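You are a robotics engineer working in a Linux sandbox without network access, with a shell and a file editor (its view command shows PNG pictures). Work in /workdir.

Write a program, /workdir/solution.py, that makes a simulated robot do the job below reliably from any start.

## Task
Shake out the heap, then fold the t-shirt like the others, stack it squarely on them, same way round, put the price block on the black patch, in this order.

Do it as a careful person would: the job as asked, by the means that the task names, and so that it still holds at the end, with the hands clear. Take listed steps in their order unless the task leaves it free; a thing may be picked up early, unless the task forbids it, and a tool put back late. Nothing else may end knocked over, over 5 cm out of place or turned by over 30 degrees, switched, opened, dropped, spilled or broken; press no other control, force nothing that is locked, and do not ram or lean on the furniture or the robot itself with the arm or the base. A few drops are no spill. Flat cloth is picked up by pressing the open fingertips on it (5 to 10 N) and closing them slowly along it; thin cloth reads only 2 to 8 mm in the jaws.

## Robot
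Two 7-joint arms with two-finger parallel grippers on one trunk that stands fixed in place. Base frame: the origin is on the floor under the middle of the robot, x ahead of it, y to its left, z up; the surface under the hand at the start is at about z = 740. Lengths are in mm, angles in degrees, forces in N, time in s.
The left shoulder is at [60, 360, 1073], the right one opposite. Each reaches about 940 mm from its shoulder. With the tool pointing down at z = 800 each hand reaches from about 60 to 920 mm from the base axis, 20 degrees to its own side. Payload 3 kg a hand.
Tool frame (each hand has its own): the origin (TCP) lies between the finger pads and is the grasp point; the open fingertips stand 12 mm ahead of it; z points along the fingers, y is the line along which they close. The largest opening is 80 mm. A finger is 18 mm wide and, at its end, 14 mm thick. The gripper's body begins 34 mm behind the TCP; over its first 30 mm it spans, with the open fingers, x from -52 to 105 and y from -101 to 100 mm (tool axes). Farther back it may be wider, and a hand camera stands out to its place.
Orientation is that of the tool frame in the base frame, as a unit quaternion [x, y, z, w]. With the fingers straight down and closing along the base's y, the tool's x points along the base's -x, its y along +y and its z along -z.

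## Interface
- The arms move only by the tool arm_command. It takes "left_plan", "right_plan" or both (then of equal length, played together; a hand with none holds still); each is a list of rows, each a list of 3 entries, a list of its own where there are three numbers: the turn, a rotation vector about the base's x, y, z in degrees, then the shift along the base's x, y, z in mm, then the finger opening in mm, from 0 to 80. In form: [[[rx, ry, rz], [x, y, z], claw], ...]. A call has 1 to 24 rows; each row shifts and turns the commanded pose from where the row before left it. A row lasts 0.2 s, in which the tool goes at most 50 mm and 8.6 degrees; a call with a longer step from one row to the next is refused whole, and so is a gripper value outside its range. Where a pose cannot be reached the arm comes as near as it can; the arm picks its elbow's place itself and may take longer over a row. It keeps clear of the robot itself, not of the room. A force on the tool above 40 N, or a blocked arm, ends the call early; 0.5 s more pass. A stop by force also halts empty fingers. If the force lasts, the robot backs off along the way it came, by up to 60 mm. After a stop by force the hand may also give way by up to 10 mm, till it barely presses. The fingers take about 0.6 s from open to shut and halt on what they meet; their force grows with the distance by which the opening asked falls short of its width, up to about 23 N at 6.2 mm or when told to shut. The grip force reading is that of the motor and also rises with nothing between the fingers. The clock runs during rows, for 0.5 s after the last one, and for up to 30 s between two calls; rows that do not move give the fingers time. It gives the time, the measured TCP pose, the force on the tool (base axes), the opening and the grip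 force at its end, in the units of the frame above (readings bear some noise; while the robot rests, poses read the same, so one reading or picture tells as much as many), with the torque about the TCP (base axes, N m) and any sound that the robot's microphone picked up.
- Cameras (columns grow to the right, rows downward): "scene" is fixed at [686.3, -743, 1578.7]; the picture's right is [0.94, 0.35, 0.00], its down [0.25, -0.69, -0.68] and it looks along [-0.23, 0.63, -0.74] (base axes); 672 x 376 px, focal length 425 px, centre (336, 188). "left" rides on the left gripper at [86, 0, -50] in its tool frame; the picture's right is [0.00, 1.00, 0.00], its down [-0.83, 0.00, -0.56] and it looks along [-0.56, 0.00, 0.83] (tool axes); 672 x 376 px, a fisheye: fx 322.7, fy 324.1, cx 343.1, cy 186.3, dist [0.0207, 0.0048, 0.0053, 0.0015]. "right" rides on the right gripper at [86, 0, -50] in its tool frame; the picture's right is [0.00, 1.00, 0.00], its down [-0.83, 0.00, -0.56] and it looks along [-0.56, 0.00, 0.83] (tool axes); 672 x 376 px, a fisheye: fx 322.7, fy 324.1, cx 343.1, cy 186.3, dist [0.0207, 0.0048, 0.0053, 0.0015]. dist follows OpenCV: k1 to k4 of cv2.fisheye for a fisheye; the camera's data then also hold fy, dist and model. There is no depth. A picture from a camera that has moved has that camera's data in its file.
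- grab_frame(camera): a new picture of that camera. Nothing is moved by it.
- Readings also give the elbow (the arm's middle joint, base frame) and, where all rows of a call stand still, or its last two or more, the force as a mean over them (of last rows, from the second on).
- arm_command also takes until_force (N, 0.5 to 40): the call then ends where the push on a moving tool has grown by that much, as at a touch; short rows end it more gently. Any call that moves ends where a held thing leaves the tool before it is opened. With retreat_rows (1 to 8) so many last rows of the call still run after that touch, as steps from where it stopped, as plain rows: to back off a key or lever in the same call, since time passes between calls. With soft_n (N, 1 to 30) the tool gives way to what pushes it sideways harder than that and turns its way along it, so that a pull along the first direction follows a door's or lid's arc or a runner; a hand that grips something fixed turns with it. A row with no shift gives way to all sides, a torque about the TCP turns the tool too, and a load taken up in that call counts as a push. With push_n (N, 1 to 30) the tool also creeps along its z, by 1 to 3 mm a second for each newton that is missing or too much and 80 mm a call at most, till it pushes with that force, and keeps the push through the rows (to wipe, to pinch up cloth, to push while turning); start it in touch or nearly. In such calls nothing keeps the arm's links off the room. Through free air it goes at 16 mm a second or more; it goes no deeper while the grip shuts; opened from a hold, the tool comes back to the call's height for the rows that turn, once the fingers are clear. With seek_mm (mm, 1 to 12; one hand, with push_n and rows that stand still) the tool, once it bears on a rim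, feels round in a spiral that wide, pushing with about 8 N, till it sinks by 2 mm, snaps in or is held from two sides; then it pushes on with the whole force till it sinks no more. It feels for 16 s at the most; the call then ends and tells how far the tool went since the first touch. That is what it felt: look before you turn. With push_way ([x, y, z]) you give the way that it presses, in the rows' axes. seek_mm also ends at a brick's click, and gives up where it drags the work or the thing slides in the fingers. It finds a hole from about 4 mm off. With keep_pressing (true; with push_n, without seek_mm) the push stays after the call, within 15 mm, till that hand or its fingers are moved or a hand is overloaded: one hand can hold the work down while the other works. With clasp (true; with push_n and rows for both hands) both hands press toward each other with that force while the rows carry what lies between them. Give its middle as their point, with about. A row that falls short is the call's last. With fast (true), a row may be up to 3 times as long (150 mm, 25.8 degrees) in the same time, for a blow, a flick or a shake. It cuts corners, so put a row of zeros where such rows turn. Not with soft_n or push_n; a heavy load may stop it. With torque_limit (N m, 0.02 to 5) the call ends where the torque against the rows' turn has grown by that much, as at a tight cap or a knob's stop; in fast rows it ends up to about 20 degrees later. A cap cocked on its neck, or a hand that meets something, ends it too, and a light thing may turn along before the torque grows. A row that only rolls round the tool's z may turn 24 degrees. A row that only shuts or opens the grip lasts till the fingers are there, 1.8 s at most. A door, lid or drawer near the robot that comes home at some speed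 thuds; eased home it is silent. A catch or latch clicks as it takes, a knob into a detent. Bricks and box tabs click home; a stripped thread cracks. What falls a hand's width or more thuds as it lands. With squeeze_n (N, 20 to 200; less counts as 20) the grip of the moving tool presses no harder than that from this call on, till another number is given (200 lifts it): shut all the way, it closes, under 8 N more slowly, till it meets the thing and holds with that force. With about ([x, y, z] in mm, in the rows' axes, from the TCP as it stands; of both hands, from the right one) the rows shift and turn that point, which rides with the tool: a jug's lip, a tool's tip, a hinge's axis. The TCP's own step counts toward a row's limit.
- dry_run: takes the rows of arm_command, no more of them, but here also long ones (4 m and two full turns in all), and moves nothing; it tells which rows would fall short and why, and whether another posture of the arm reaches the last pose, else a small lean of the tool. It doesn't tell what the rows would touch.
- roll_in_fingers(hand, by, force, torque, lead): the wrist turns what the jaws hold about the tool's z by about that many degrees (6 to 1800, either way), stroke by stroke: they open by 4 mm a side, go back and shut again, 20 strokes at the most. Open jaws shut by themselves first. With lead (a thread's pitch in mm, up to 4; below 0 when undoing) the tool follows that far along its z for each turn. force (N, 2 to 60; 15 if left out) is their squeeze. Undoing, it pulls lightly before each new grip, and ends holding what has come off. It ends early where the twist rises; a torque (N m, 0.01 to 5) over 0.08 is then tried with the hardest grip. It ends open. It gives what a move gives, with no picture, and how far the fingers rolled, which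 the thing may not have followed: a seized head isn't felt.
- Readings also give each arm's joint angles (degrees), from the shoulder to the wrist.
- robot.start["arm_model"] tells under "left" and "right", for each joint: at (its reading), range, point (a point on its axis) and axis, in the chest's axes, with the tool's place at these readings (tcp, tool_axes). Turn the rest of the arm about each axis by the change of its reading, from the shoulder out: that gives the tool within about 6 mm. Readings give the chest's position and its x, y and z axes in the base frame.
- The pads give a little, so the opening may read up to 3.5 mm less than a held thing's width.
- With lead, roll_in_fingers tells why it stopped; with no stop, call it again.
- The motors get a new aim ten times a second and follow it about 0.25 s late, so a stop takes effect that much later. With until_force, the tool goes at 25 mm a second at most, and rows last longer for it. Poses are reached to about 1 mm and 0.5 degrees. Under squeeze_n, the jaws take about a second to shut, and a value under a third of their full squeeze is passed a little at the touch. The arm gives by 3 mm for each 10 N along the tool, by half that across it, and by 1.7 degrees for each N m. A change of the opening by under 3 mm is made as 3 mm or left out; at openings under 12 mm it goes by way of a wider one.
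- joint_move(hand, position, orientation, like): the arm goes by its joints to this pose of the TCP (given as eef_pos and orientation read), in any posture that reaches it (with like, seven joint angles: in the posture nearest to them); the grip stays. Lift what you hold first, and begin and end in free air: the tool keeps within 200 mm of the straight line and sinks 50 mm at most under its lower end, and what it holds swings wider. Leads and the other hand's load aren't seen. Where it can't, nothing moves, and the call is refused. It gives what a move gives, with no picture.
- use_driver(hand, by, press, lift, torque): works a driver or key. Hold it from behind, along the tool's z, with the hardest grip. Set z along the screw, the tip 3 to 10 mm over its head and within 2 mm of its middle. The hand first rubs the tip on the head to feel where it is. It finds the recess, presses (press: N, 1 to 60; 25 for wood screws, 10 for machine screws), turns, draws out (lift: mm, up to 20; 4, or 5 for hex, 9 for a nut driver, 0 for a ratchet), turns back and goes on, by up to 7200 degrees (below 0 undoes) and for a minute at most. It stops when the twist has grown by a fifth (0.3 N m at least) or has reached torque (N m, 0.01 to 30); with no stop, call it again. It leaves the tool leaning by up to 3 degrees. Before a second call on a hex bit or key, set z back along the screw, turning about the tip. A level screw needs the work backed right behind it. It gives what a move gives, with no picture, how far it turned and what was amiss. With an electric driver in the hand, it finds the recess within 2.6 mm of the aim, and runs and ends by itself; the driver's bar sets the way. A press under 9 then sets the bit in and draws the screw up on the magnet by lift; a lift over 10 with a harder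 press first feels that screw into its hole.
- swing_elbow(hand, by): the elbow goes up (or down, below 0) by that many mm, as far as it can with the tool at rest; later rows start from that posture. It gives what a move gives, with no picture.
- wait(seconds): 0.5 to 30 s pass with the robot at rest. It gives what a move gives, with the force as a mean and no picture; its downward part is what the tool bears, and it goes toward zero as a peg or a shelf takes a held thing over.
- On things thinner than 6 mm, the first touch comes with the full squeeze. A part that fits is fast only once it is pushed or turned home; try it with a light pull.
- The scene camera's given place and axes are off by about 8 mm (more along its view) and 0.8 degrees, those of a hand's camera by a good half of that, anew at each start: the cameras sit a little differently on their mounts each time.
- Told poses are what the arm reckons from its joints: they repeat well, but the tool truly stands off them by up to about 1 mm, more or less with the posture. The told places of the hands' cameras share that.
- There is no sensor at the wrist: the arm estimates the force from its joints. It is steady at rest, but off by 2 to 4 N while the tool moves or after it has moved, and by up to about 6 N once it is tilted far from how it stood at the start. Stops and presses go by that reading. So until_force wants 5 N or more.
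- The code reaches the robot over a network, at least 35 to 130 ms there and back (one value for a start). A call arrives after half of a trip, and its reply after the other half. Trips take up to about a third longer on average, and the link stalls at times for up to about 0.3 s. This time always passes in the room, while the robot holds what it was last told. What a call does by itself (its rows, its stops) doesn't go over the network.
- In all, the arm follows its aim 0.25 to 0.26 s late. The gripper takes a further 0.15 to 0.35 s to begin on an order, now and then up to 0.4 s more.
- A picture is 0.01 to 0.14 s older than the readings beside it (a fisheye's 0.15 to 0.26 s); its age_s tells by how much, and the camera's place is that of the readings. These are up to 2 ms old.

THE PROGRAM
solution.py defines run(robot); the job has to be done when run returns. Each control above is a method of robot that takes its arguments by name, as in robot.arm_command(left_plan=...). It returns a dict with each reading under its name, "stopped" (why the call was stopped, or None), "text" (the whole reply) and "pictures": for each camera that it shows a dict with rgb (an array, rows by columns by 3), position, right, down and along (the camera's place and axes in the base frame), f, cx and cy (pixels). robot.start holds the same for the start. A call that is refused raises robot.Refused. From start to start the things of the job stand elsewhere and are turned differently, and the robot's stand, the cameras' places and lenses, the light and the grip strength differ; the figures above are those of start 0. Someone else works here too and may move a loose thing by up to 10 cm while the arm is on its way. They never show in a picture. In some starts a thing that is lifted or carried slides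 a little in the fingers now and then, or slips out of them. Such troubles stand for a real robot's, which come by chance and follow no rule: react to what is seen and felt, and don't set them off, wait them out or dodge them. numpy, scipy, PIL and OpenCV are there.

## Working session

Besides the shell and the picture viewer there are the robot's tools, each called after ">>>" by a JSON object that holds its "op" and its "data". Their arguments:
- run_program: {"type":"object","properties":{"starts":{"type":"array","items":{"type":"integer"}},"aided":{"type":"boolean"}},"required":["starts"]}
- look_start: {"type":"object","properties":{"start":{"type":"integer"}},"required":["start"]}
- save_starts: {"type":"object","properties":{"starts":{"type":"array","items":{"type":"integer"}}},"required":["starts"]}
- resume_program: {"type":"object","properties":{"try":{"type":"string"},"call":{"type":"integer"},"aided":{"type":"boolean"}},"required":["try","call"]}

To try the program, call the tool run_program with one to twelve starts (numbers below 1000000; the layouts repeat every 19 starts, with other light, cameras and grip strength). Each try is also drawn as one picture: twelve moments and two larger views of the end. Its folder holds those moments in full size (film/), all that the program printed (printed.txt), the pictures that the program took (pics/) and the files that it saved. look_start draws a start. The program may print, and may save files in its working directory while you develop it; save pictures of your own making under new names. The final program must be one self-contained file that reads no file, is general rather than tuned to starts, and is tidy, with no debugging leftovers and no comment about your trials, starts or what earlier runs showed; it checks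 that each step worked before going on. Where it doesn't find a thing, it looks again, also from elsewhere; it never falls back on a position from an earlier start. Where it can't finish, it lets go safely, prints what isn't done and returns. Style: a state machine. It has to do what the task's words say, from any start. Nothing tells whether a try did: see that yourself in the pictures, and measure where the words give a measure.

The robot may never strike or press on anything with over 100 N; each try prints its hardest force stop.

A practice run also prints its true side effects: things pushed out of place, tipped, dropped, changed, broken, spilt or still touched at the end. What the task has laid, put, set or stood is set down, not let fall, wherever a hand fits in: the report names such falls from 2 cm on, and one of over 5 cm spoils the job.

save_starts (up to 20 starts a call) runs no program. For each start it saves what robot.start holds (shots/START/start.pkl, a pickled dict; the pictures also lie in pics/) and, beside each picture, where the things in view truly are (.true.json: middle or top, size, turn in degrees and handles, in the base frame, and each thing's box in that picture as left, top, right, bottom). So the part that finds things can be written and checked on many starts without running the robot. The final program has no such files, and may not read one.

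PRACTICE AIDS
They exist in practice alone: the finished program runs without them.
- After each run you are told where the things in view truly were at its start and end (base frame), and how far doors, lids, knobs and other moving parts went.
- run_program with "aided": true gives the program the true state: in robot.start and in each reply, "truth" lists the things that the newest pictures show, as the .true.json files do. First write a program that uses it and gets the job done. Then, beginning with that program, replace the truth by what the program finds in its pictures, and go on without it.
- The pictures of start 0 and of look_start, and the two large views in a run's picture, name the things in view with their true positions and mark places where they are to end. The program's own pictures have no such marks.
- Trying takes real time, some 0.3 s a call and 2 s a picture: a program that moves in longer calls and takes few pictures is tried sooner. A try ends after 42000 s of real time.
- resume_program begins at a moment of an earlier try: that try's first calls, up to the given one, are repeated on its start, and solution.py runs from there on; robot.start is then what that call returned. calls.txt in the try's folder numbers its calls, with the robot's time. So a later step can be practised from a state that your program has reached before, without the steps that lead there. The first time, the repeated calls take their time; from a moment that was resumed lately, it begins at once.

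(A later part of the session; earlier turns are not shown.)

```bash
cd /workdir && sed -n 283,326p src/50_job.py; cat src/40_arms.py
```

```text
        middle = vec(600, -150)
        boards, blocks = ([found for found in (find(picture, middle, 640) for picture in pictures[::-1]) if found]
                          for find in (find_board, find_block))
        self.board = boards[0] if boards else Frame(middle, 0)
        home = self.see_board()
        block = blocks[0] if blocks else self.search(find_block, home.point(0, 150), 300, 'price block')
        heaps = []
        for picture in pictures:
            with suppress(Trouble):
                heaps.append(self.cloth_in(picture, picture.position[:2] + (250, 0), TABLE_Z + 30))
        if not heaps:
            raise Trouble('the heap is not to be seen')
        heap = max(heaps, key=lambda cloth: (cloth.whole, -norm(cloth.centre - cloth.view.picture.position[:2]))).centre
        edges = find_table(pictures, np.array([heap, home.origin, home.point(PILE_ON_BOARD), block.origin]))
        self.layout = Layout(edges, home, block)
        self.work = self.layout.work_frame()
        self.shirt = Frame(heap, self.work.angle)
        return self.check_spread

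    def check_spread(self):
        """Go on once the shirt lies open, face down, with its hem away from the robot; else choose where to take it."""
        work, cloth = self.work, self.see_cloth(480 if self.cloth else 380)
        self.shirt, overlap = cloth.fit_shirt()
        self.done = 0
        hem, cuffs = cloth.hem(), cloth.cuffs()
        log('SPREAD', self.shirt.origin, round(self.shirt.angle), round(overlap, 3), hem and (hem[0].origin, round(hem[0].angle), round(hem[1])), 'cuffs', cuffs, 'print', cloth.print_area, 'margin', round(self.layout.folding_margin(self.shirt)))
        if hem and abs(wrap(hem[0].angle - work.angle, 180)) < 60:
            frame, width = hem
            if frame.ahead @ work.ahead > 0:
                if cloth.print_area > 700:
                    return self.turn_face_down(frame)
                if overlap > .88 and self.layout.folding_margin(self.shirt) > -25:
                    self.done = 1
                    return self.fold_sleeves
            if self.take_both([frame.point(0, side * width / 2) for side in (1, -1)], BY_THE_HEM):
                return self.shake_out
        elif cuffs and self.take_both(cuffs, BY_THE_CUFFS):
            return self.shake_out
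        return self.take_one()

    def take_both(self, corners, hanging):
        """Share two corners out between the hands, if both are in reach."""
        self.grabs, self.hanging = dict(zip(HANDS, sorted(corners, key=lambda corner: -corner @ self.work.left))), hanging
        return (all(330 < span(hand, corner) < 850 for hand, corner in self.grabs.items())

# ---------------------------------------------------------------- moving the arms

# The fingers point down and close across yaw; their tips lean by the level vector lean (degrees).
# What is left out stays as it is.
Pose = namedtuple('Pose', 'position yaw lean opening', defaults=(None,) * 4)
UPRIGHT = vec(0, 0)


def rotation_of(yaw, lean):
    return (Rotation.from_rotvec([lean[1], -lean[0], 0], degrees=True)
            * Rotation.from_euler('z', yaw, degrees=True) * Rotation.from_quat([0, 1, 0, 0]))


def wrist_of(position, lean):
    return position - 207 * rotation_of(0, lean).apply([0, 0, 1])


def stretch(hand, position, lean):
    """The distance from shoulder to wrist that a pose of the tool asks for."""
    axis = rotation_of(0, lean).apply([0, 0, 1])
    wrist = wrist_of(position, lean) - SHOULDER[hand]
    along = wrist @ axis
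    return math.hypot(along, norm(wrist - along * axis) - 88)


def reaching(hand, position, lean):
    """The lean, turned outward or inward no more than the arm's reach asks for."""
    change = way(bearing(hand, position)) * (1 if span(hand, position) > 500 else -1)
    leans = (lean + degrees * change for degrees in range(50))
    return next((each for each in leans if 240 < stretch(hand, position, each) < 705), lean)


def lifted(pose, by):
    return pose._replace(position=pose.position + (0, 0, by))


def upright_on(frame, ahead, left, z):
    """A pose of the right hand with level fingertips across a frame, leaning only to keep its wrist bent and in reach."""
    point = frame.point(ahead, left)
    tilts = np.arange(np.clip((span(RIGHT, point) - 560) / 14, -15, 0), 25)
    tilt = next((t for t in tilts if stretch(RIGHT, at(point, z), t * frame.ahead) < 700), 25)
    return Pose(at(point, z + abs(tilt) / 9), frame.angle, tilt * frame.ahead, 80)


def looking(hand, target, height, layout):
    """A pose from which the hand's camera looks down on a place, as steeply as it can."""
    yaw = bearing(hand, target)
    for slant in range(4, 60, 2):
        lean = way(yaw) * (slant + 3 - CAMERA_PITCH)
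        camera = at(target - way(yaw) * height * math.tan(math.radians(slant)), TABLE_Z + height)
        position = camera - rotation_of(yaw, lean).apply(CAMERA_IN_TOOL)
        if stretch(hand, position, lean) < 690 and (layout is None or layout.headroom(wrist_of(position, lean)) > 0):
            break
    return Pose(position, yaw, lean, 80)


class Arms:
    """Gathers straight moves of one hand or both into rows, and runs them."""

    def __init__(self, robot):
        self.robot = robot
        self.aim = {hand: Pose(yaw=0, opening=80) for hand in HANDS}
        self.take(robot.start)

    def take(self, reading):
        """Carry on from where the hands are."""
        self.reading, self.steps = reading, []
        for hand in HANDS:
            rotation = Rotation.from_quat(reading[hand + '_orientation'])
            axis = rotation.apply([0, 0, 1])
            lean = unit(axis[:2]) * math.degrees(math.atan2(norm(axis[:2]), -axis[2]))
            turn = (rotation_of(self.aim[hand].yaw, lean).inv() * rotation).as_rotvec(degrees=True)[2]
            self.aim[hand] = Pose(vec(*reading[hand + '_eef_pos']), self.aim[hand].yaw - turn, lean, self.aim[hand].opening)
        self.reached = dict(self.aim)

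    def forget(self):
        """Drop the moves gathered so far."""
        self.aim, self.steps = dict(self.reached), []

    def position(self, hand):
        return self.aim[hand].position

    def width(self, hand):
        return self.reading[hand + '_width']

    def to(self, goals, pace=45):
        """Add a move to goals (hand: Pose), at no more than pace mm a row, and slowly down to the table."""
        starts, ends, count = dict(self.aim), {}, 1
        for hand, goal in goals.items():
            end = Pose(*(old if new is None else new for old, new in zip(starts[hand], goal)))
            end = ends[hand] = end._replace(lean=reaching(hand, end.position, end.lean))
            turn = math.hypot(end.yaw - starts[hand].yaw, norm(end.lean - starts[hand].lean))
            travel = end.position - starts[hand].position
            sinking = -travel[2] / 12 if end.position[2] < PILE_Z + 12 else 0
            count = max(count, math.ceil(max(norm(travel) / pace, turn / 7.5, sinking)))
        for share in np.arange(1, count + 1) / count:
            step = {}
            for hand, end in ends.items():
                before = self.aim[hand]
                now = self.aim[hand] = Pose(*(a + share * (b - a) for a, b in zip(starts[hand][:3], end)), end.opening)
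                turn = rotation_of(now.yaw, now.lean) * rotation_of(before.yaw, before.lean).inv()
                step[hand] = [turn.as_rotvec(degrees=True).tolist(), (now.position - before.position).tolist(), float(now.opening)]
            self.steps.append((step, dict(self.aim)))
        return self

    def shift(self, hands, offset, pace=45):
        return self.to({hand: Pose(self.position(hand) + offset) for hand in hands}, pace)

    def rise(self, hands, z):
        low = {hand: Pose(at(self.position(hand), z)) for hand in hands if self.position(hand)[2] < z}
        return self.to(low) if low else self

    def grip(self, hands, opening):
        return self.to({hand: Pose(opening=opening) for hand in hands})

    def go(self, **options):
        """Run the gathered moves, and check that the hands got there."""
        steps, goal = self.steps, dict(self.aim)
        for first in range(0, len(steps), 24):
            part = steps[first:first + 24]
            plans = {hand + '_plan': [step.get(hand, [[0, 0, 0], [0, 0, 0], float(aim[hand].opening)]) for step, aim in part]
                     for hand in HANDS if any(hand in step for step, _ in part)}
            verdict = self.robot.dry_run(**plans)['text']
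            in_step = len(plans) == 2 and 'the other arm' in verdict      # a dry run takes the other arm to stand still
            if 'fall short' in verdict and not in_step:
                self.forget()
                raise Trouble('a move is out of reach')
            reading = self.robot.arm_command(**plans, **options)
            self.aim = dict(part[-1][1])
            self.take(reading)
            if self.reading['stopped']:
                if 'until_force' in options:
                    return
                raise Trouble(self.reading['stopped'])
        if any(norm(self.position(hand) - goal[hand].position) > 25 for hand in HANDS):
            raise Trouble('a hand did not get to its place')

    def raise_elbows(self):
        """Bring back up an elbow that has swung aside, toward the room or the other arm."""
        for hand in HANDS:
            wrist = wrist_of(self.position(hand), self.aim[hand].lean)
            if abs(Frame(SHOULDER[hand][:2], bearing(hand, wrist)).local(vec(*self.reading[hand + '_elbow'][:2]))[1]) > 70:
                self.take(self.robot.swing_elbow(hand=hand, by=200))

    def picture(self, hand):
        return Picture(self.robot.grab_frame(camera=hand)['pictures'][hand])
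```

```bash
cd /workdir && cat src/10_head.py src/30_plan.py
```

```text
"""Shake out a t-shirt, fold it, stack it on the pile and put the price block on its patch.

The shirt is spread face down with its hem away from the robot, its sides are folded in and its
hem is brought up to the collar. Both hands then lift it by the fold and lay it, front up, on the
pile. Only one arm reaches the pile where it stands, so its board is slid between the arms for
that step and slid home again. Lengths are in mm, angles in degrees, all in the base frame.
"""
import math
from collections import Counter, namedtuple
from contextlib import suppress

import cv2
import numpy as np
from scipy import ndimage as ndi
from scipy.spatial.transform import Rotation

HANDS = LEFT, RIGHT = 'left', 'right'
OTHER = {LEFT: RIGHT, RIGHT: LEFT}
SIDE = {LEFT: 1, RIGHT: -1}
SHOULDER = {LEFT: np.array([60., 360., 1073.]), RIGHT: np.array([60., -360., 1073.])}
CAMERA_IN_TOOL = (86, 0, -50)
CAMERA_PITCH = 34

TABLE_Z = 740
BOARD_Z = 754
BLOCK_HEIGHT = 30
PILE_Z = 793
SHELF_Z, SHELF_DEPTH = 1300, 360    # a wrist stays below this, or this far from the wall

# Rectangles are (back, front, half width) in the frame of their thing.
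PATCH = (-35, 35, 50)
BOARD = (-45, 285, 110)             # in the frame of the patch
PILE_ON_BOARD = 165
BOARD_MIDDLE = 120
PRESS_ON_BOARD = -15
TRAIL = .09                         # its turn for each mm that it is dragged sideways by the patch
BLOCK = (-25, 25, 15)
FOLDED = (-100, 100, 90)
OPEN_FINGERS = (-12, 12, 58)

# The spread shirt, from its middle: (toward the hem, to the side).
_HALF_SHIRT = np.array([(195, 0), (195, 142), (-37, 142), (-29, 178), (-95, 210), (-153, 128),
                        (-195, 50), (-182, 28), (-179, 0)], float)
SHIRT = np.vstack([_HALF_SHIRT, _HALF_SHIRT[::-1] * (1, -1)])


class Trouble(Exception):
    """A step could not be carried out."""


# ---------------------------------------------------------------- geometry

def vec(*values):
    return np.array(values, float)


def at(point, z):
    return vec(point[0], point[1], z)


def norm(v):
    return np.linalg.norm(v, axis=-1)


def unit(v):
    return v / (norm(v) + 1e-9)


def way(angle):
    return np.stack([np.cos(np.radians(angle)), np.sin(np.radians(angle))], -1)


def heading(v):
    return math.degrees(math.atan2(v[1], v[0]))


def wrap(angle, period=360):
    return (angle + period / 2) % period - period / 2


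class Frame:
    """A place and a heading on the table, or an array of them; coordinates are (ahead, left)."""

    def __init__(self, origin, angle):
        self.origin, self.angle = np.array(origin, float), angle
        self.ahead, self.left = way(angle), way(angle + 90)

    def __getitem__(self, index):
        return Frame(self.origin[index], self.angle[index])

    def point(self, ahead, left=0):
        return self.origin + np.multiply(ahead, self.ahead) + np.multiply(left, self.left)

    def points(self, local):
        return self.point(local[..., :1], local[..., 1:])

    def local(self, points):
        d = points - self.origin
        return np.stack([(d * self.ahead).sum(-1), (d * self.left).sum(-1)], -1)

    def moved(self, ahead=0, left=0, turn=0):
        return Frame(self.point(ahead, left), self.angle + turn)

    def corners(self, rect):
        return [self.point(a, side * rect[2]) for a in rect[:2] for side in (1, -1)]

    def distance(self, rect, points):
        """How far points lie outside a rectangle of this frame; below 0 inside it."""
        p = self.local(points)
        a = np.abs(p[..., 0] - (rect[0] + rect[1]) / 2) - (rect[1] - rect[0]) / 2
        b = np.abs(p[..., 1]) - rect[2]
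        return np.hypot(a.clip(0), b.clip(0)) + np.maximum(a, b).clip(None, 0)


def bounding_frame(points, near_angle):
    """The smallest rectangle round points: its frame, its length and its width."""
    centre, _, angle = cv2.minAreaRect(points.astype('f4'))
    frame = Frame(centre, near_angle + wrap(angle - near_angle, 90))
    return (frame, *np.ptp(frame.local(points), axis=0))


def span(hand, point):
    """Level distance from a hand's shoulder."""
    return norm(point[..., :2] - SHOULDER[hand][:2])


def bearing(hand, point):
    return heading(point[:2] - SHOULDER[hand][:2])


def nearer_hand(point):
    return min(HANDS, key=lambda hand: span(hand, point))


def jaw_yaw(direction, near):
    """The yaw nearest to near at which the jaws close along a direction."""
    return near + wrap(heading(direction) - 90 - near, 180)


# ---------------------------------------------------------------- planning

def grid_of_frames(xs, ys, angles):
    x, y, angle = (values.ravel() for values in np.meshgrid(xs, ys, angles))
    return Frame(np.c_[x, y], angle.astype(float))


def least(margins):
    return np.min(np.broadcast_arrays(*margins), axis=0)


def gap(a, rect_a, b, rect_b):
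    """The clearance between two rectangles."""
    return least([a.distance(rect_a, p) for p in (b.origin, *b.corners(rect_b))]
                 + [b.distance(rect_b, p) for p in a.corners(rect_a)])


def between(start, end):
    """Poses of the board on the straight way from one to another."""
    share = np.linspace(0, 1, 9)
    first, last = start.point(BOARD_MIDDLE), end.point(BOARD_MIDDLE)
    return Frame(first + share[:, None] * (last - first), start.angle + share * wrap(end.angle - start.angle)).moved(-BOARD_MIDDLE)


def pushable(board):
    """Whether the right hand reaches the middle of both long sides of the board."""
    return all(span(RIGHT, board.point(BOARD_MIDDLE + 50, side * 120)) < 740 for side in (1, -1))


class Layout:
    """Where things stand, and where there is room and reach for each step. Margins are in mm."""

    def __init__(self, edges, home, block):
        self.edges, self.home, self.block = edges, home, block
        self.wall = next((edge for edge in edges if edge[0] @ home.ahead > .9), (home.ahead, home.point(690) @ home.ahead))

    def from_wall(self, point):
        return self.wall[1] - point[:2] @ self.wall[0]

    def headroom(self, wrist):
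        return max(SHELF_Z - wrist[2], self.from_wall(wrist) - SHELF_DEPTH)

    def in_the_open(self, frame, half_width):
        """The frame, drawn back so far that hands on either side of it can rise past the shelf."""
        room = min(self.from_wall(frame.point(0, side * half_width)) for side in (1, -1)) - SHELF_DEPTH - 15
        return Frame(frame.origin + min(room, 0) * self.wall[0], frame.angle)

    def on_table(self, points):
        return least([offset - points @ normal for normal, offset in self.edges] + [points[..., 0] - 250])

    def folding_margin(self, shirts):
        outline = [shirts.point(*p) for p in SHIRT if abs(p[1]) > 40]
        margins = [self.on_table(p) - 10 for p in outline]
        margins += [norm(p - self.block.origin) - 90 for p in outline + [shirts.point(80, -142)]]
        margins += [self.home.distance(BOARD, p) - 50 for p in outline]
        for hand in HANDS:
            side = SIDE[hand]
            margins += [830 - span(hand, shirts.point(190, 135 * side)), 805 - span(hand, shirts.point(185, 75 * side)),
                        span(hand, shirts.point(-150, 82 * side)) - 380]
        return least(margins)

    def sliding_margin(self, boards, packet=None):
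        press = boards.point(PRESS_ON_BOARD)
        margins = [self.on_table(press) - 20, self.on_table(boards.point(PILE_ON_BOARD)) - 130,
                   span(RIGHT, press) - 250, 820 - span(RIGHT, press), gap(boards, BOARD, self.block, BLOCK) - 15]
        return least(margins + [gap(boards, BOARD, packet, FOLDED) - 15] if packet else margins)

    def stacking_margin(self, boards, packet):
        piles = boards.moved(PILE_ON_BOARD)
        margins = [self.sliding_margin(boards, packet)]
        for hand in HANDS:
            margins += [905 - span(hand, piles.point(110, 78 * SIDE[hand])), span(hand, piles.point(-85, 78 * SIDE[hand])) - 440]
        return least(margins)

    def stands(self, start):
        """Places in reach of both hands to which the board can be slid, with the cost of each."""
        xs, ys = np.arange(350, 760, 10), np.arange(-500, 200, 10)
        if pushable(start):
            boards = grid_of_frames(xs, ys, start.angle + np.arange(0, 25, 6))
            boards = boards[boards.angle - start.angle <= np.maximum(.1 * start.local(boards.origin)[:, 1], 1)]
        else:
            boards = grid_of_frames(xs, ys, start.angle)
            boards = Frame(boards.origin, start.angle - TRAIL * start.local(boards.origin)[:, 1])
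        margin = self.stacking_margin(boards, None)
        boards = boards[margin >= min(0, margin.max() - 20)]
        return boards, .03 * norm(boards.origin - start.origin) + .15 * np.abs(boards.angle - start.angle)

    def work_frame(self):
        """Where to spread the shirt: the frame heads from its middle toward its hem."""
        shirts = grid_of_frames(np.arange(450, 760, 10), np.arange(-300, 400, 10), np.arange(-30, 31, 5))
        score = np.minimum(self.folding_margin(shirts), 30) - .2 * np.abs(shirts.angle)
        boards, cost = self.stands(self.home)

        def total(i):
            return score[i] + (np.minimum(self.stacking_margin(boards, shirts[i].moved(-95, -15)), 20) - cost).max() / 2
        return shirts[max(np.argsort(-score)[:400], key=total)]

    def route(self, start, goal, packet):
        """The board's next stop on its way to a goal, bowed ahead to pass the other things, and the way's merit."""
        if abs(self.home.left @ (goal.origin - start.origin)) < 45:
            return goal, 15
        routes = []
        for out in (0, 40, 70, 100, 140):
            for back in (0, 40, 70, 100, 140):
                first, last = (Frame(frame.origin + bow * self.home.ahead, frame.angle) for frame, bow in ((start, out), (goal, back)))
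                poses, travel = between(first, last), last.point(BOARD_MIDDLE) - first.point(BOARD_MIDDLE)
                slant = wrap(heading(travel) - (start.angle + goal.angle) / 2 - 90, 180)
                merit = min(self.sliding_margin(poses, packet).min(), 15) - .03 * (out + back) - 6 * bool(out)
                merit -= .6 * max(abs(slant) - 8, 0) * pushable(start)
                routes.append((first if out else poses[4 if norm(travel) > 250 and not pushable(start) else -1], merit))
        return max(routes, key=lambda route: route[1])

    def toward_stand(self, start, packet):
        """The board's next stop on its way to the best place for stacking this folded shirt."""
        boards, cost = self.stands(start)
        score = np.minimum(self.stacking_margin(boards, packet), 30) - cost
        routes = {i: self.route(start, boards[i], packet) for i in np.argsort(-score)[:20]}
        return routes[max(routes, key=lambda i: score[i] + routes[i][1])][0]
```

```bash
cd /workdir && cat src/20_vision.py; cat dev/b.sh dev/res.sh dev/show.sh dev/ev.py dev/hook.py dev/full.py
```

```text
# ---------------------------------------------------------------- vision

class Picture:
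    """A hand camera's picture as lightness, greenness and yellowness against the table top."""

    def __init__(self, data):
        self.data = data
        self.position = np.array(data['position'], float)
        red, green, blue = cv2.split(np.log(cv2.GaussianBlur(data['rgb'].astype('f4'), (0, 0), .8) + 4))
        tones = np.dstack([green, green - red, green - blue])
        middle = tones[60:260, 120:550].reshape(-1, 3)
        self.tones = (tones - np.median(middle[middle[:, 1] < .12], axis=0)).astype('f4')
        self.clear = np.zeros(green.shape, 'f4')
        self.clear[3:270, 25:-25] = self.clear[270:-3, 250:440] = 1     # free of the open fingers

    def project(self, points):
        data = self.data
        x, y, z = ((points - self.position) @ data[axis] for axis in ('right', 'down', 'along'))
        radius = np.hypot(x, y) + 1e-9
        angle = np.arctan2(radius, z)
        scale = angle * np.polyval([*data['dist'][::-1], 1], angle ** 2) / radius
        column = np.where(angle < 1.1, data['cx'] + data['f'] * scale * x, -9)
        return column.astype('f4'), (data['cy'] + data['fy'] * scale * y).astype('f4')


class TopView:
    """What a picture shows of the level plane at height z, as a map."""

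    def __init__(self, picture, centre, z, half=360, step=2):
        self.picture, self.centre, self.step = picture, np.array(centre[:2], float), step
        self.size = int(2 * half / step)
        offsets = (self.size / 2 - np.arange(self.size)) * step
        self.xy = self.centre + np.dstack(np.meshgrid(offsets, offsets, indexing='ij'))
        columns, rows = picture.project(np.dstack([self.xy, np.full(self.xy.shape[:2], z)]))
        self.seen = cv2.remap(picture.clear, columns, rows, cv2.INTER_LINEAR) > .99
        self.light, self.green, self.yellow = cv2.split(cv2.remap(picture.tones, columns, rows, cv2.INTER_LINEAR))

    def pixels(self, points):
        return (self.size / 2 - (points - self.centre) / self.step)[..., ::-1]

    def draw(self, outline):
        image = np.zeros((self.size, self.size), 'u1')
        cv2.fillPoly(image, [np.round(self.pixels(outline) * 16).astype('i4')], 1, shift=4)
        return image > 0

    def sample(self, mask, points):
        index = np.round(self.pixels(points)).astype(int).clip(0, self.size - 1)
        return mask[index[..., 1], index[..., 0]]

    def share(self, mask, frame, ahead, left):
        """The share of a rectangle, given by two ranges in a frame, that the mask covers."""
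        return self.sample(mask, frame.points(np.dstack(np.meshgrid(np.arange(*ahead, 4.), np.arange(*left, 4.))))).mean()

    def blobs(self, mask, least_area):
        labels, count = ndi.label(mask)
        areas = np.bincount(labels.ravel()) * self.step ** 2
        return [labels == i for i in range(1, count + 1) if areas[i] >= least_area]


class Cloth:
    """The outline of the largest green shirt in a part of a top view, and its white print."""

    def __init__(self, view, within=True):
        self.view = view
        green = ndi.binary_opening((view.green > .25) & view.seen & within, np.ones((2, 2)))
        if green.sum() * view.step ** 2 < 4000:
            raise Trouble('no shirt in view')
        labels, _ = ndi.label(ndi.binary_dilation(green, iterations=8 // view.step))
        green &= labels == np.argmax(np.bincount(labels[green]))
        near = ndi.distance_transform_edt(~green) * view.step < 50
        hull = ndi.binary_fill_holes(ndi.distance_transform_edt(near) * view.step > 49)
        ring = near & ~ndi.binary_dilation(hull, iterations=12 // view.step) & view.seen
        pale = (view.yellow < min(0, np.median(view.yellow[ring])) - .04) | (view.light > np.median(view.light[ring]) + .25)
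        pale &= view.light > np.median(view.light[green]) + .5
        self.print = ndi.binary_opening(hull & ~green & pale, iterations=2)
        self.mask = ndi.binary_fill_holes(ndi.binary_closing(green | self.print, iterations=2))
        self.points = view.xy[self.mask]
        self.centre = self.points.mean(0)
        self.area, self.print_area = (mask.sum() * view.step ** 2 for mask in (self.mask, self.print))
        self.whole = view.seen[ndi.binary_dilation(self.mask, iterations=3)].all()

    def share(self, frame, ahead, left):
        return self.view.share(self.mask, frame, ahead, left)

    def still_shows(self, picture, point):
        """Whether a newer picture shows the same outline round a point."""
        view = TopView(picture, point, TABLE_Z + 8, 40)
        now, before = view.green[view.seen] > .25, self.view.sample(self.mask, view.xy[view.seen])
        log('still', round((now & before).sum() / max((now | before).sum(), 1), 2), round(view.seen.mean(), 2))
        return (now & before).sum() >= .35 * (now | before).sum()

    def sides(self, frame, ahead):
        """How far the cloth goes to the left and to the right at some way ahead in a frame."""
        along, left = frame.local(self.points).T
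        off = np.abs(along - ahead)
        row = left[off < off.min() + 8]
        return row.max(), row.min()

    def inward(self, point):
        return unit(self.points[norm(self.points - point) < 40].mean(0) - point)

    def tip(self, direction):
        return self.points[np.argmax(self.points @ direction)]

    def corners(self, widest=.4):
        """Corners of the outline, each with the share of a disc round it that is cloth."""
        radius = 30 // self.view.step
        disc = (np.hypot(*np.mgrid[-radius:radius + 1, -radius:radius + 1]) <= radius).astype('f4')
        filled = cv2.filter2D(self.mask.astype('f4'), -1, disc / disc.sum())
        filled[~self.mask | ndi.binary_erosion(self.mask)] = 1
        found = []
        while filled.min() < widest:
            point = self.view.xy[np.unravel_index(np.argmin(filled), filled.shape)]
            found.append((point, float(filled.min())))
            filled[norm(self.view.xy - point) < 35] = 1
        return found

    def edges(self, shortest, longest):
        """Pairs of corners, each as a frame in its middle that heads out of the cloth, and its width."""
        corners = [point for point, _ in self.corners()]
        return [(Frame((p + q) / 2, heading(q - p) - 90), norm(q - p))
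                for p in corners for q in corners if shortest < norm(q - p) < longest]

    def cuff_corners(self):
        return [frame.point(0, side * width / 2) for frame, width in self.edges(58, 95) for side in (1, -1)
                if self.share(frame, (-30, -8), (8 - width / 2, width / 2 - 8)) > .95
                and self.share(frame, (10, 25), (-width / 2, width / 2)) < .05]

    def cuffs(self):
        """A corner of a free cuff and the corner farthest from it, if they lie a sleeve span apart."""
        corners = np.array([point for point, _ in self.corners()])
        pairs = [(cuff, corners[np.argmax(norm(corners - cuff))]) for cuff in self.cuff_corners()]
        return max((pair for pair in pairs if 340 < math.dist(*pair) < 460), key=lambda pair: math.dist(*pair), default=None)

    def hem(self):
        """The hem's frame and width, if it lies free with both its corners."""
        def fit(edge):
            frame, half = edge[0], edge[1] / 2
            outside = (((12, 40), (-half, half)), ((-120, 0), (half + 14, half + 40)), ((-120, 0), (-half - 40, -half - 14)))
            return self.share(frame, (-150, -10), (10 - half, half - 10)) * np.prod([1 - self.share(frame, *o) for o in outside])
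        best = max(self.edges(250, 315), key=fit, default=None)
        return best if best and fit(best) > .75 else None

    def fit_shirt(self):
        """The frame in which the outline of a spread shirt fits best, and how well (0 to 1)."""
        def overlap(pose):
            drawn = self.view.draw(Frame(pose[:2], pose[2]).points(SHIRT))
            return (drawn & self.mask).sum() / (drawn | self.mask).sum()
        pose = max((vec(*self.centre, angle) for angle in range(-180, 180, 10)), key=overlap)
        steps = np.vstack([np.zeros(3), np.diag([1, 1, .4]), -np.diag([1, 1, .4])])
        for size in (8, 4, 2, 1):
            while True:
                better = max(pose + size * steps, key=overlap)
                if np.array_equal(better, pose):
                    break
                pose = better
        return Frame(pose[:2], pose[2]), overlap(pose)

    def fit_strip(self, frame):
        """The frame of a shirt with its sleeves folded in, from a rough one, and its width at the chest."""
        for _ in range(2):
            collar = frame.local(self.points)[:, 0].min()
            stations = np.arange(-140, 0, 15.)
            frame = frame.moved(collar - SHIRT[:, 0].min())
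            left, right = np.array([self.sides(frame, ahead) for ahead in stations]).T
            slope, offset = np.polyfit(stations, (left + right) / 2, 1)
            frame = frame.moved(0, offset, math.degrees(math.atan(slope)))
        return frame, np.median(left - right)


def find_board(picture, near, half=360):
    """The frame of the black patch, heading toward the pile, or None."""
    view = TopView(picture, near, BOARD_Z, half)
    dark = ndi.binary_opening(view.seen & (view.light < -.45) & (np.abs(view.green) < .22) & (view.yellow < 0), iterations=2)
    for blob in view.blobs(dark, 3600):
        frame, length, width = bounding_frame(view.xy[blob], 0)
        if length > width:
            frame, length, width = frame.moved(turn=90), width, length
        area = cv2.contourArea(cv2.convexHull(view.xy[blob].astype('f4')))
        if abs(length - 70) > 14 or abs(width - 100) > 14 or area < .87 * length * width:
            continue
        for frame in (frame, frame.moved(turn=180)):
            if view.share(view.green > .25, frame, (100, 230), (-80, 80)) > .3:
                return Frame(frame.origin, wrap(frame.angle))
    return None


def writing_on(view, blob):
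    """The points of the red price on a white blob; none if there is too little or too much red."""
    red = view.xy[ndi.binary_erosion(blob) & (view.green < np.percentile(view.green[blob], 75) - .11)]
    return red if 60 < len(red) * view.step ** 2 < 800 else red[:0]


def find_block(picture, near, half=360):
    """The frame of the price block, a small white thing with red writing on bare wood, or None."""
    view = TopView(picture, near, TABLE_Z + BLOCK_HEIGHT, half, step=1.5)
    wood = cv2.resize(ndi.median_filter(view.yellow[::8, ::8], 11), view.yellow.shape)
    white = ndi.binary_opening(view.seen & (view.yellow < wood - .045), iterations=3)
    for blob in view.blobs(ndi.binary_fill_holes(white), 1100):
        if blob.sum() * view.step ** 2 > 3600:
            continue
        ring = ndi.binary_dilation(blob, iterations=7) & ~ndi.binary_dilation(blob, iterations=2)
        writing = writing_on(view, blob)
        if (not view.seen[ring].all() or np.percentile(np.abs(view.green[ring] - np.median(view.green[ring])), 80) > .05
                or np.percentile(view.light[blob], 80) < np.median(view.light[ring]) + .08 or not len(writing)):
            continue
        frame, length, width = bounding_frame(view.xy[blob], heading(np.linalg.eigh(np.cov(writing.T))[1][:, 1]))
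        if 42 < length < 75 and 24 < width < 62:
            top_only = length < 54 and width < 34
            return frame if top_only else Frame(writing.mean(0), frame.angle)
    return None


def find_block_on_board(picture, board):
    """The frame of the price block where it stands on the free end of the board, or None."""
    view = TopView(picture, board.origin, BOARD_Z + BLOCK_HEIGHT, 150, step=1.5)
    bright = view.seen & (board.distance((-42, 50, 100), view.xy) < 0) & (view.light > -.35) & (view.green < .1)
    if not bright.any():
        return None
    white = bright & (view.yellow < np.percentile(view.yellow[bright], 70) - .15)
    for blob in view.blobs(ndi.binary_opening(ndi.binary_fill_holes(ndi.binary_closing(white, iterations=2)), iterations=5), 1000):
        frame, length, width = bounding_frame(view.xy[blob], heading(np.linalg.eigh(np.cov(view.xy[blob].T))[1][:, 1]))
        if 42 < length < 70 and 24 < width < 50 and len(writing_on(view, blob)):
            return frame
    return None


def price_shows(picture, point, z):
    """Whether the red price shows at a place."""
    view = TopView(picture, point, z, 21, step=1.5)
    return len(writing_on(view, np.abs(view.xy - point).max(-1) < 20)) > 0


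def find_table(pictures, inside):
    """The straight edges of the table top round some points on it, as (outward normal, offset)."""
    centre = inside.mean(0)
    views = [TopView(picture, centre, TABLE_Z, 800, 4) for picture in pictures]
    seen = [(ndi.binary_erosion(view.seen, iterations=3) & (view.xy[..., 0] > 195)).astype('f4') for view in views]
    slopes = []
    for view in views:
        tones = cv2.GaussianBlur(np.dstack([view.light, 2 * (view.yellow - view.green)]), (0, 0), 1)
        slopes.append(np.dstack([np.gradient(tones, axis=0), np.gradient(tones, axis=1)]))
    offsets = np.arange(-760, 760, 4.)
    grid = np.dstack(np.meshgrid(offsets, np.arange(-420, 420, 12.), indexing='ij'))

    def sides(angle):
        """The clearest edge on each of four sides. An edge shows in every picture that sees its place."""
        found = []
        for frame in (Frame(centre, angle), Frame(centre, angle + 90)):
            where, normal = cv2.split(views[0].pixels(frame.points(grid)).astype('f4')), frame.ahead
            steps = []
            for slope, valid in zip(slopes, seen):
                slope = cv2.remap(slope, *where, cv2.INTER_LINEAR)
                step = norm(cv2.blur(slope[..., :2] * normal[0] + slope[..., 2:] * normal[1], (5, 1)))
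                steps.append(np.where(cv2.remap(valid, *where, cv2.INTER_NEAREST) > 0, ndi.maximum_filter1d(step, 3, axis=0), np.inf))
            strength = (np.nan_to_num(np.min(steps, 0), posinf=0) - .015).clip(0, .05).mean(1)
            for side in (1, -1):
                beyond = np.where(side * offsets > (side * frame.local(inside)[:, 0]).max(), strength, 0)
                found.append((beyond.max(), side * normal, side * (offsets[np.argmax(beyond)] + centre @ normal)))
        return found

    def clearness(angle):
        return sum(sorted(side[0] for side in sides(angle))[-2:])
    angle = max(np.arange(0, 90, 3.), key=clearness)
    angle = max(angle + np.arange(-2, 3), key=clearness)
    return [(normal, offset) for strength, normal, offset in sides(angle) if strength > .024]

#!/bin/bash
cd /workdir
if [ "$1" = final ]; then cat src/*.py > solution.py; else cat src/*.py dev/hook.py "$@" > solution.py; fi
python3 -m py_compile solution.py
#!/bin/bash
# dev/res.sh RUN_DIR CALL STATE [extra.py...] : build a solution that resumes
cd /workdir; d=$1; c=$(printf %03d $2); s=$3; shift 3
python3 -c "print('RESUME=(%r,%r)'%('$s',open('runs/$d/job_${c}_$s.pkl','rb').read().hex()))" > /tmp/resume.py
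dev/b.sh /tmp/resume.py "$@" dev/full.py
#!/bin/bash
# show.sh RUN [pattern] : key log lines
cd /workdir; for d in runs/$1*; do echo "--- $d"; grep -E "^(==|[A-Z]{4})|>>|Error|Trouble:|DRY${2:+|$2}" $d/log.txt | grep -v "approached as far\|changed by as much" | awk '/^==/{printf "%s(%s ", $2, $5; next}{print}' | cut -c1-${W:-260}; done
#!/usr/bin/env python3
"""ev.py RUN : truth of packet and stack in the pile's frame"""
exec(open('/workdir/dev/lib.py').read())
import re
for d in sorted(glob.glob(f'/workdir/runs/{sys.argv[1]}*')):
    L=open(d+'/log.txt').read(); v=re.findall(r'VARIANT (.*)',L)
    for f in sorted(glob.glob(d+'/v_*check_stack.pkl')):
        D=load(f); t=T(D,'green t-shirt'); p=[x for x in T(D,'folded green t-shirt') if x['centre'][2]>772]
        if not p: p=[x for g in sorted(glob.glob(d+'/v_*_stack.pkl')) for x in T(load(g),'folded green t-shirt') if x['centre'][2]>772 and g<f][-1:]
        p=p[0]; t=t[0]; P=Frame(p['centre'][:2],p['yaw']+90); loc=lambda k: P.local(np.array(t[k],float)[...,:2]).astype(int).tolist()
        m=re.findall(r'PILE \[ *(-?\d+)\. +(-?\d+)\.\] (\S+)',L)
        print(d[-7:],f.split('/')[-1][2:4],*v,'seen pile',m and (P.local(vec(*m[-1][:2])).astype(int).tolist(),round(float(m[-1][2])-P.angle)),'corners',loc('corners'),'hem',loc('own_corners')[:2],'neck',loc('neck'),'top',int(t['top_z']),'mid',loc('centre'))

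# ======== dev hook
import pickle, time, traceback, inspect
np.set_printoptions(precision=0, suppress=True, linewidth=200)
_FILE = inspect.currentframe().f_code.co_filename; _LOG = open('log.txt', 'w'); _T0 = time.time()
def log(*a): print(*a, file=_LOG, flush=True)
def _truth(r, name='green t-shirt'):
    t = r.get('truth') or []; t = t['things'] if isinstance(t, dict) else t
    return [x for x in t if x['name'] == name]
class Spy:
    def __init__(s, robot): s.r = robot; s.start = robot.start; s.Refused = robot.Refused; s.k = 0; s.n = 0
    def where(s): return '/'.join(f.function for f in inspect.stack(0)[2:11][::-1] if f.filename == _FILE and f.function not in ('g', 'go', 'run', 'call', 'main', 'picture', '<module>', '<listcomp>', '<lambda>', 'attempt', '_checked_go'))
    def __getattr__(s, name):
        def call(**kw):
            s.k += 1; r = getattr(s.r, name)(**kw)
            if name == 'dry_run':
                if 'every row' not in r['text']: log(f'#{s.k} DRY', s.where(), r['text'][:400])
            elif name == 'grab_frame':
                s.n += 1; c = kw['camera']; tag = f'{s.n:02d}_' + s.where().split('/')[0]
                pickle.dump({'pic': r['pictures'][c], 'truth': r.get('truth')}, open(f'v_{tag}.pkl', 'wb'))
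                t = _truth(r); log(f'#{s.k} pic {tag} {c}', *([t[0]['top_z'], t[0]['lies_open'], np.array(t[0]['own_corners'] + [t[0]['neck']]).astype(int).tolist()] if t else []))
            else:
                log(f"#{s.k} [{time.time()-_T0:.0f}s {r['time_s']:.0f}] {s.where()}", *[f"|{h[0]} {np.round(r[h+'_eef_pos']).astype(int).tolist()} Fz{r[h+'_contact_force'][2]} w{r[h+'_width']} q{np.round(r[h+'_joint angles']).astype(int).tolist()} Ey{r[h+'_elbow'][1]:.0f}".replace(', ', ',') for h in HANDS if h + '_plan' in kw or name != 'arm_command'])
                for line in r['text'].split('\n'):
                    if line.strip() and not line.startswith(('left_', 'right_', 'chest', 'time_s', 'left joints', 'right joints', 'truth', 'stops so far')): log('      >>', line[:300])
            return r
        return call
def run(robot):
    try: main(Spy(robot))
    except Exception as e: log(traceback.format_exc()); print('CRASH', repr(e)[:150])

_KEYS = 'board work shirt pile'.split()
def _save(job, name):
    d = {k: getattr(job, k) for k in _KEYS}; d.update(home=job.layout.home, block=job.layout.block)
    d = {k: (v.origin, v.angle) if isinstance(v, Frame) else v for k, v in d.items()}
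    d.update(edges=job.layout.edges, yaws={h: job.arms.aim[h].yaw for h in HANDS}, done=job.done)
    pickle.dump(d, open(name, 'wb'))
STOP = globals().get('STOP') or ''
def _wrap(name):
    f = getattr(Job, name)
    def g(self):
        log(f'== {name} (after call {self.arms.robot.k})')
        if self.layout and name.startswith(('check', 'fetch', 'stack', 'return', 'place')): _save(self, f'job_{self.arms.robot.k:03d}_{name}.pkl')
        if name in STOP.split(): return None
        try: return f(self)
        except Trouble as t: log('TROUBLE', t); raise
    g.__name__ = name; setattr(Job, name, g)
for _n in 'survey check_spread draw_out shake_out fold_sleeves check_strip fold_side press_sides fold_half check_packet fetch_board stack check_stack take_off tuck_in return_board place_block check_block'.split():
    if hasattr(Job, _n): _wrap(_n)
_go = Arms.go
def _checked_go(self, **kw):
    lay = Spy.job.layout
    if lay:
        worst = min([lay.headroom(wrist_of(aim[h].position, aim[h].lean)) for _, aim in self.steps for h in HANDS] or [0])
        if worst < -5: log('SHELF', round(worst))
    return _go(self, **kw)
Arms.go = _checked_go
def main(robot):
    job = Spy.job = Job(robot); R = globals().get('RESUME')
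    if 'variant' in globals(): variant(robot)
    if R:
        d = pickle.loads(bytes.fromhex(R[1])); F = lambda k: d[k] and Frame(*d[k])
        job.board, job.work, job.shirt, job.pile = F('board'), F('work'), F('shirt'), F('pile'); job.layout = Layout(d['edges'], F('home'), F('block')); job.done = d.get('done', 0)
        job.arms.aim = {h: Pose(yaw=d['yaws'][h], opening=max(30, min(80, robot.start[h + '_width']))) for h in HANDS}; job.arms.take(robot.start); job.cloth = True
    job.run(getattr(job, R[0] if R else 'survey'))
```

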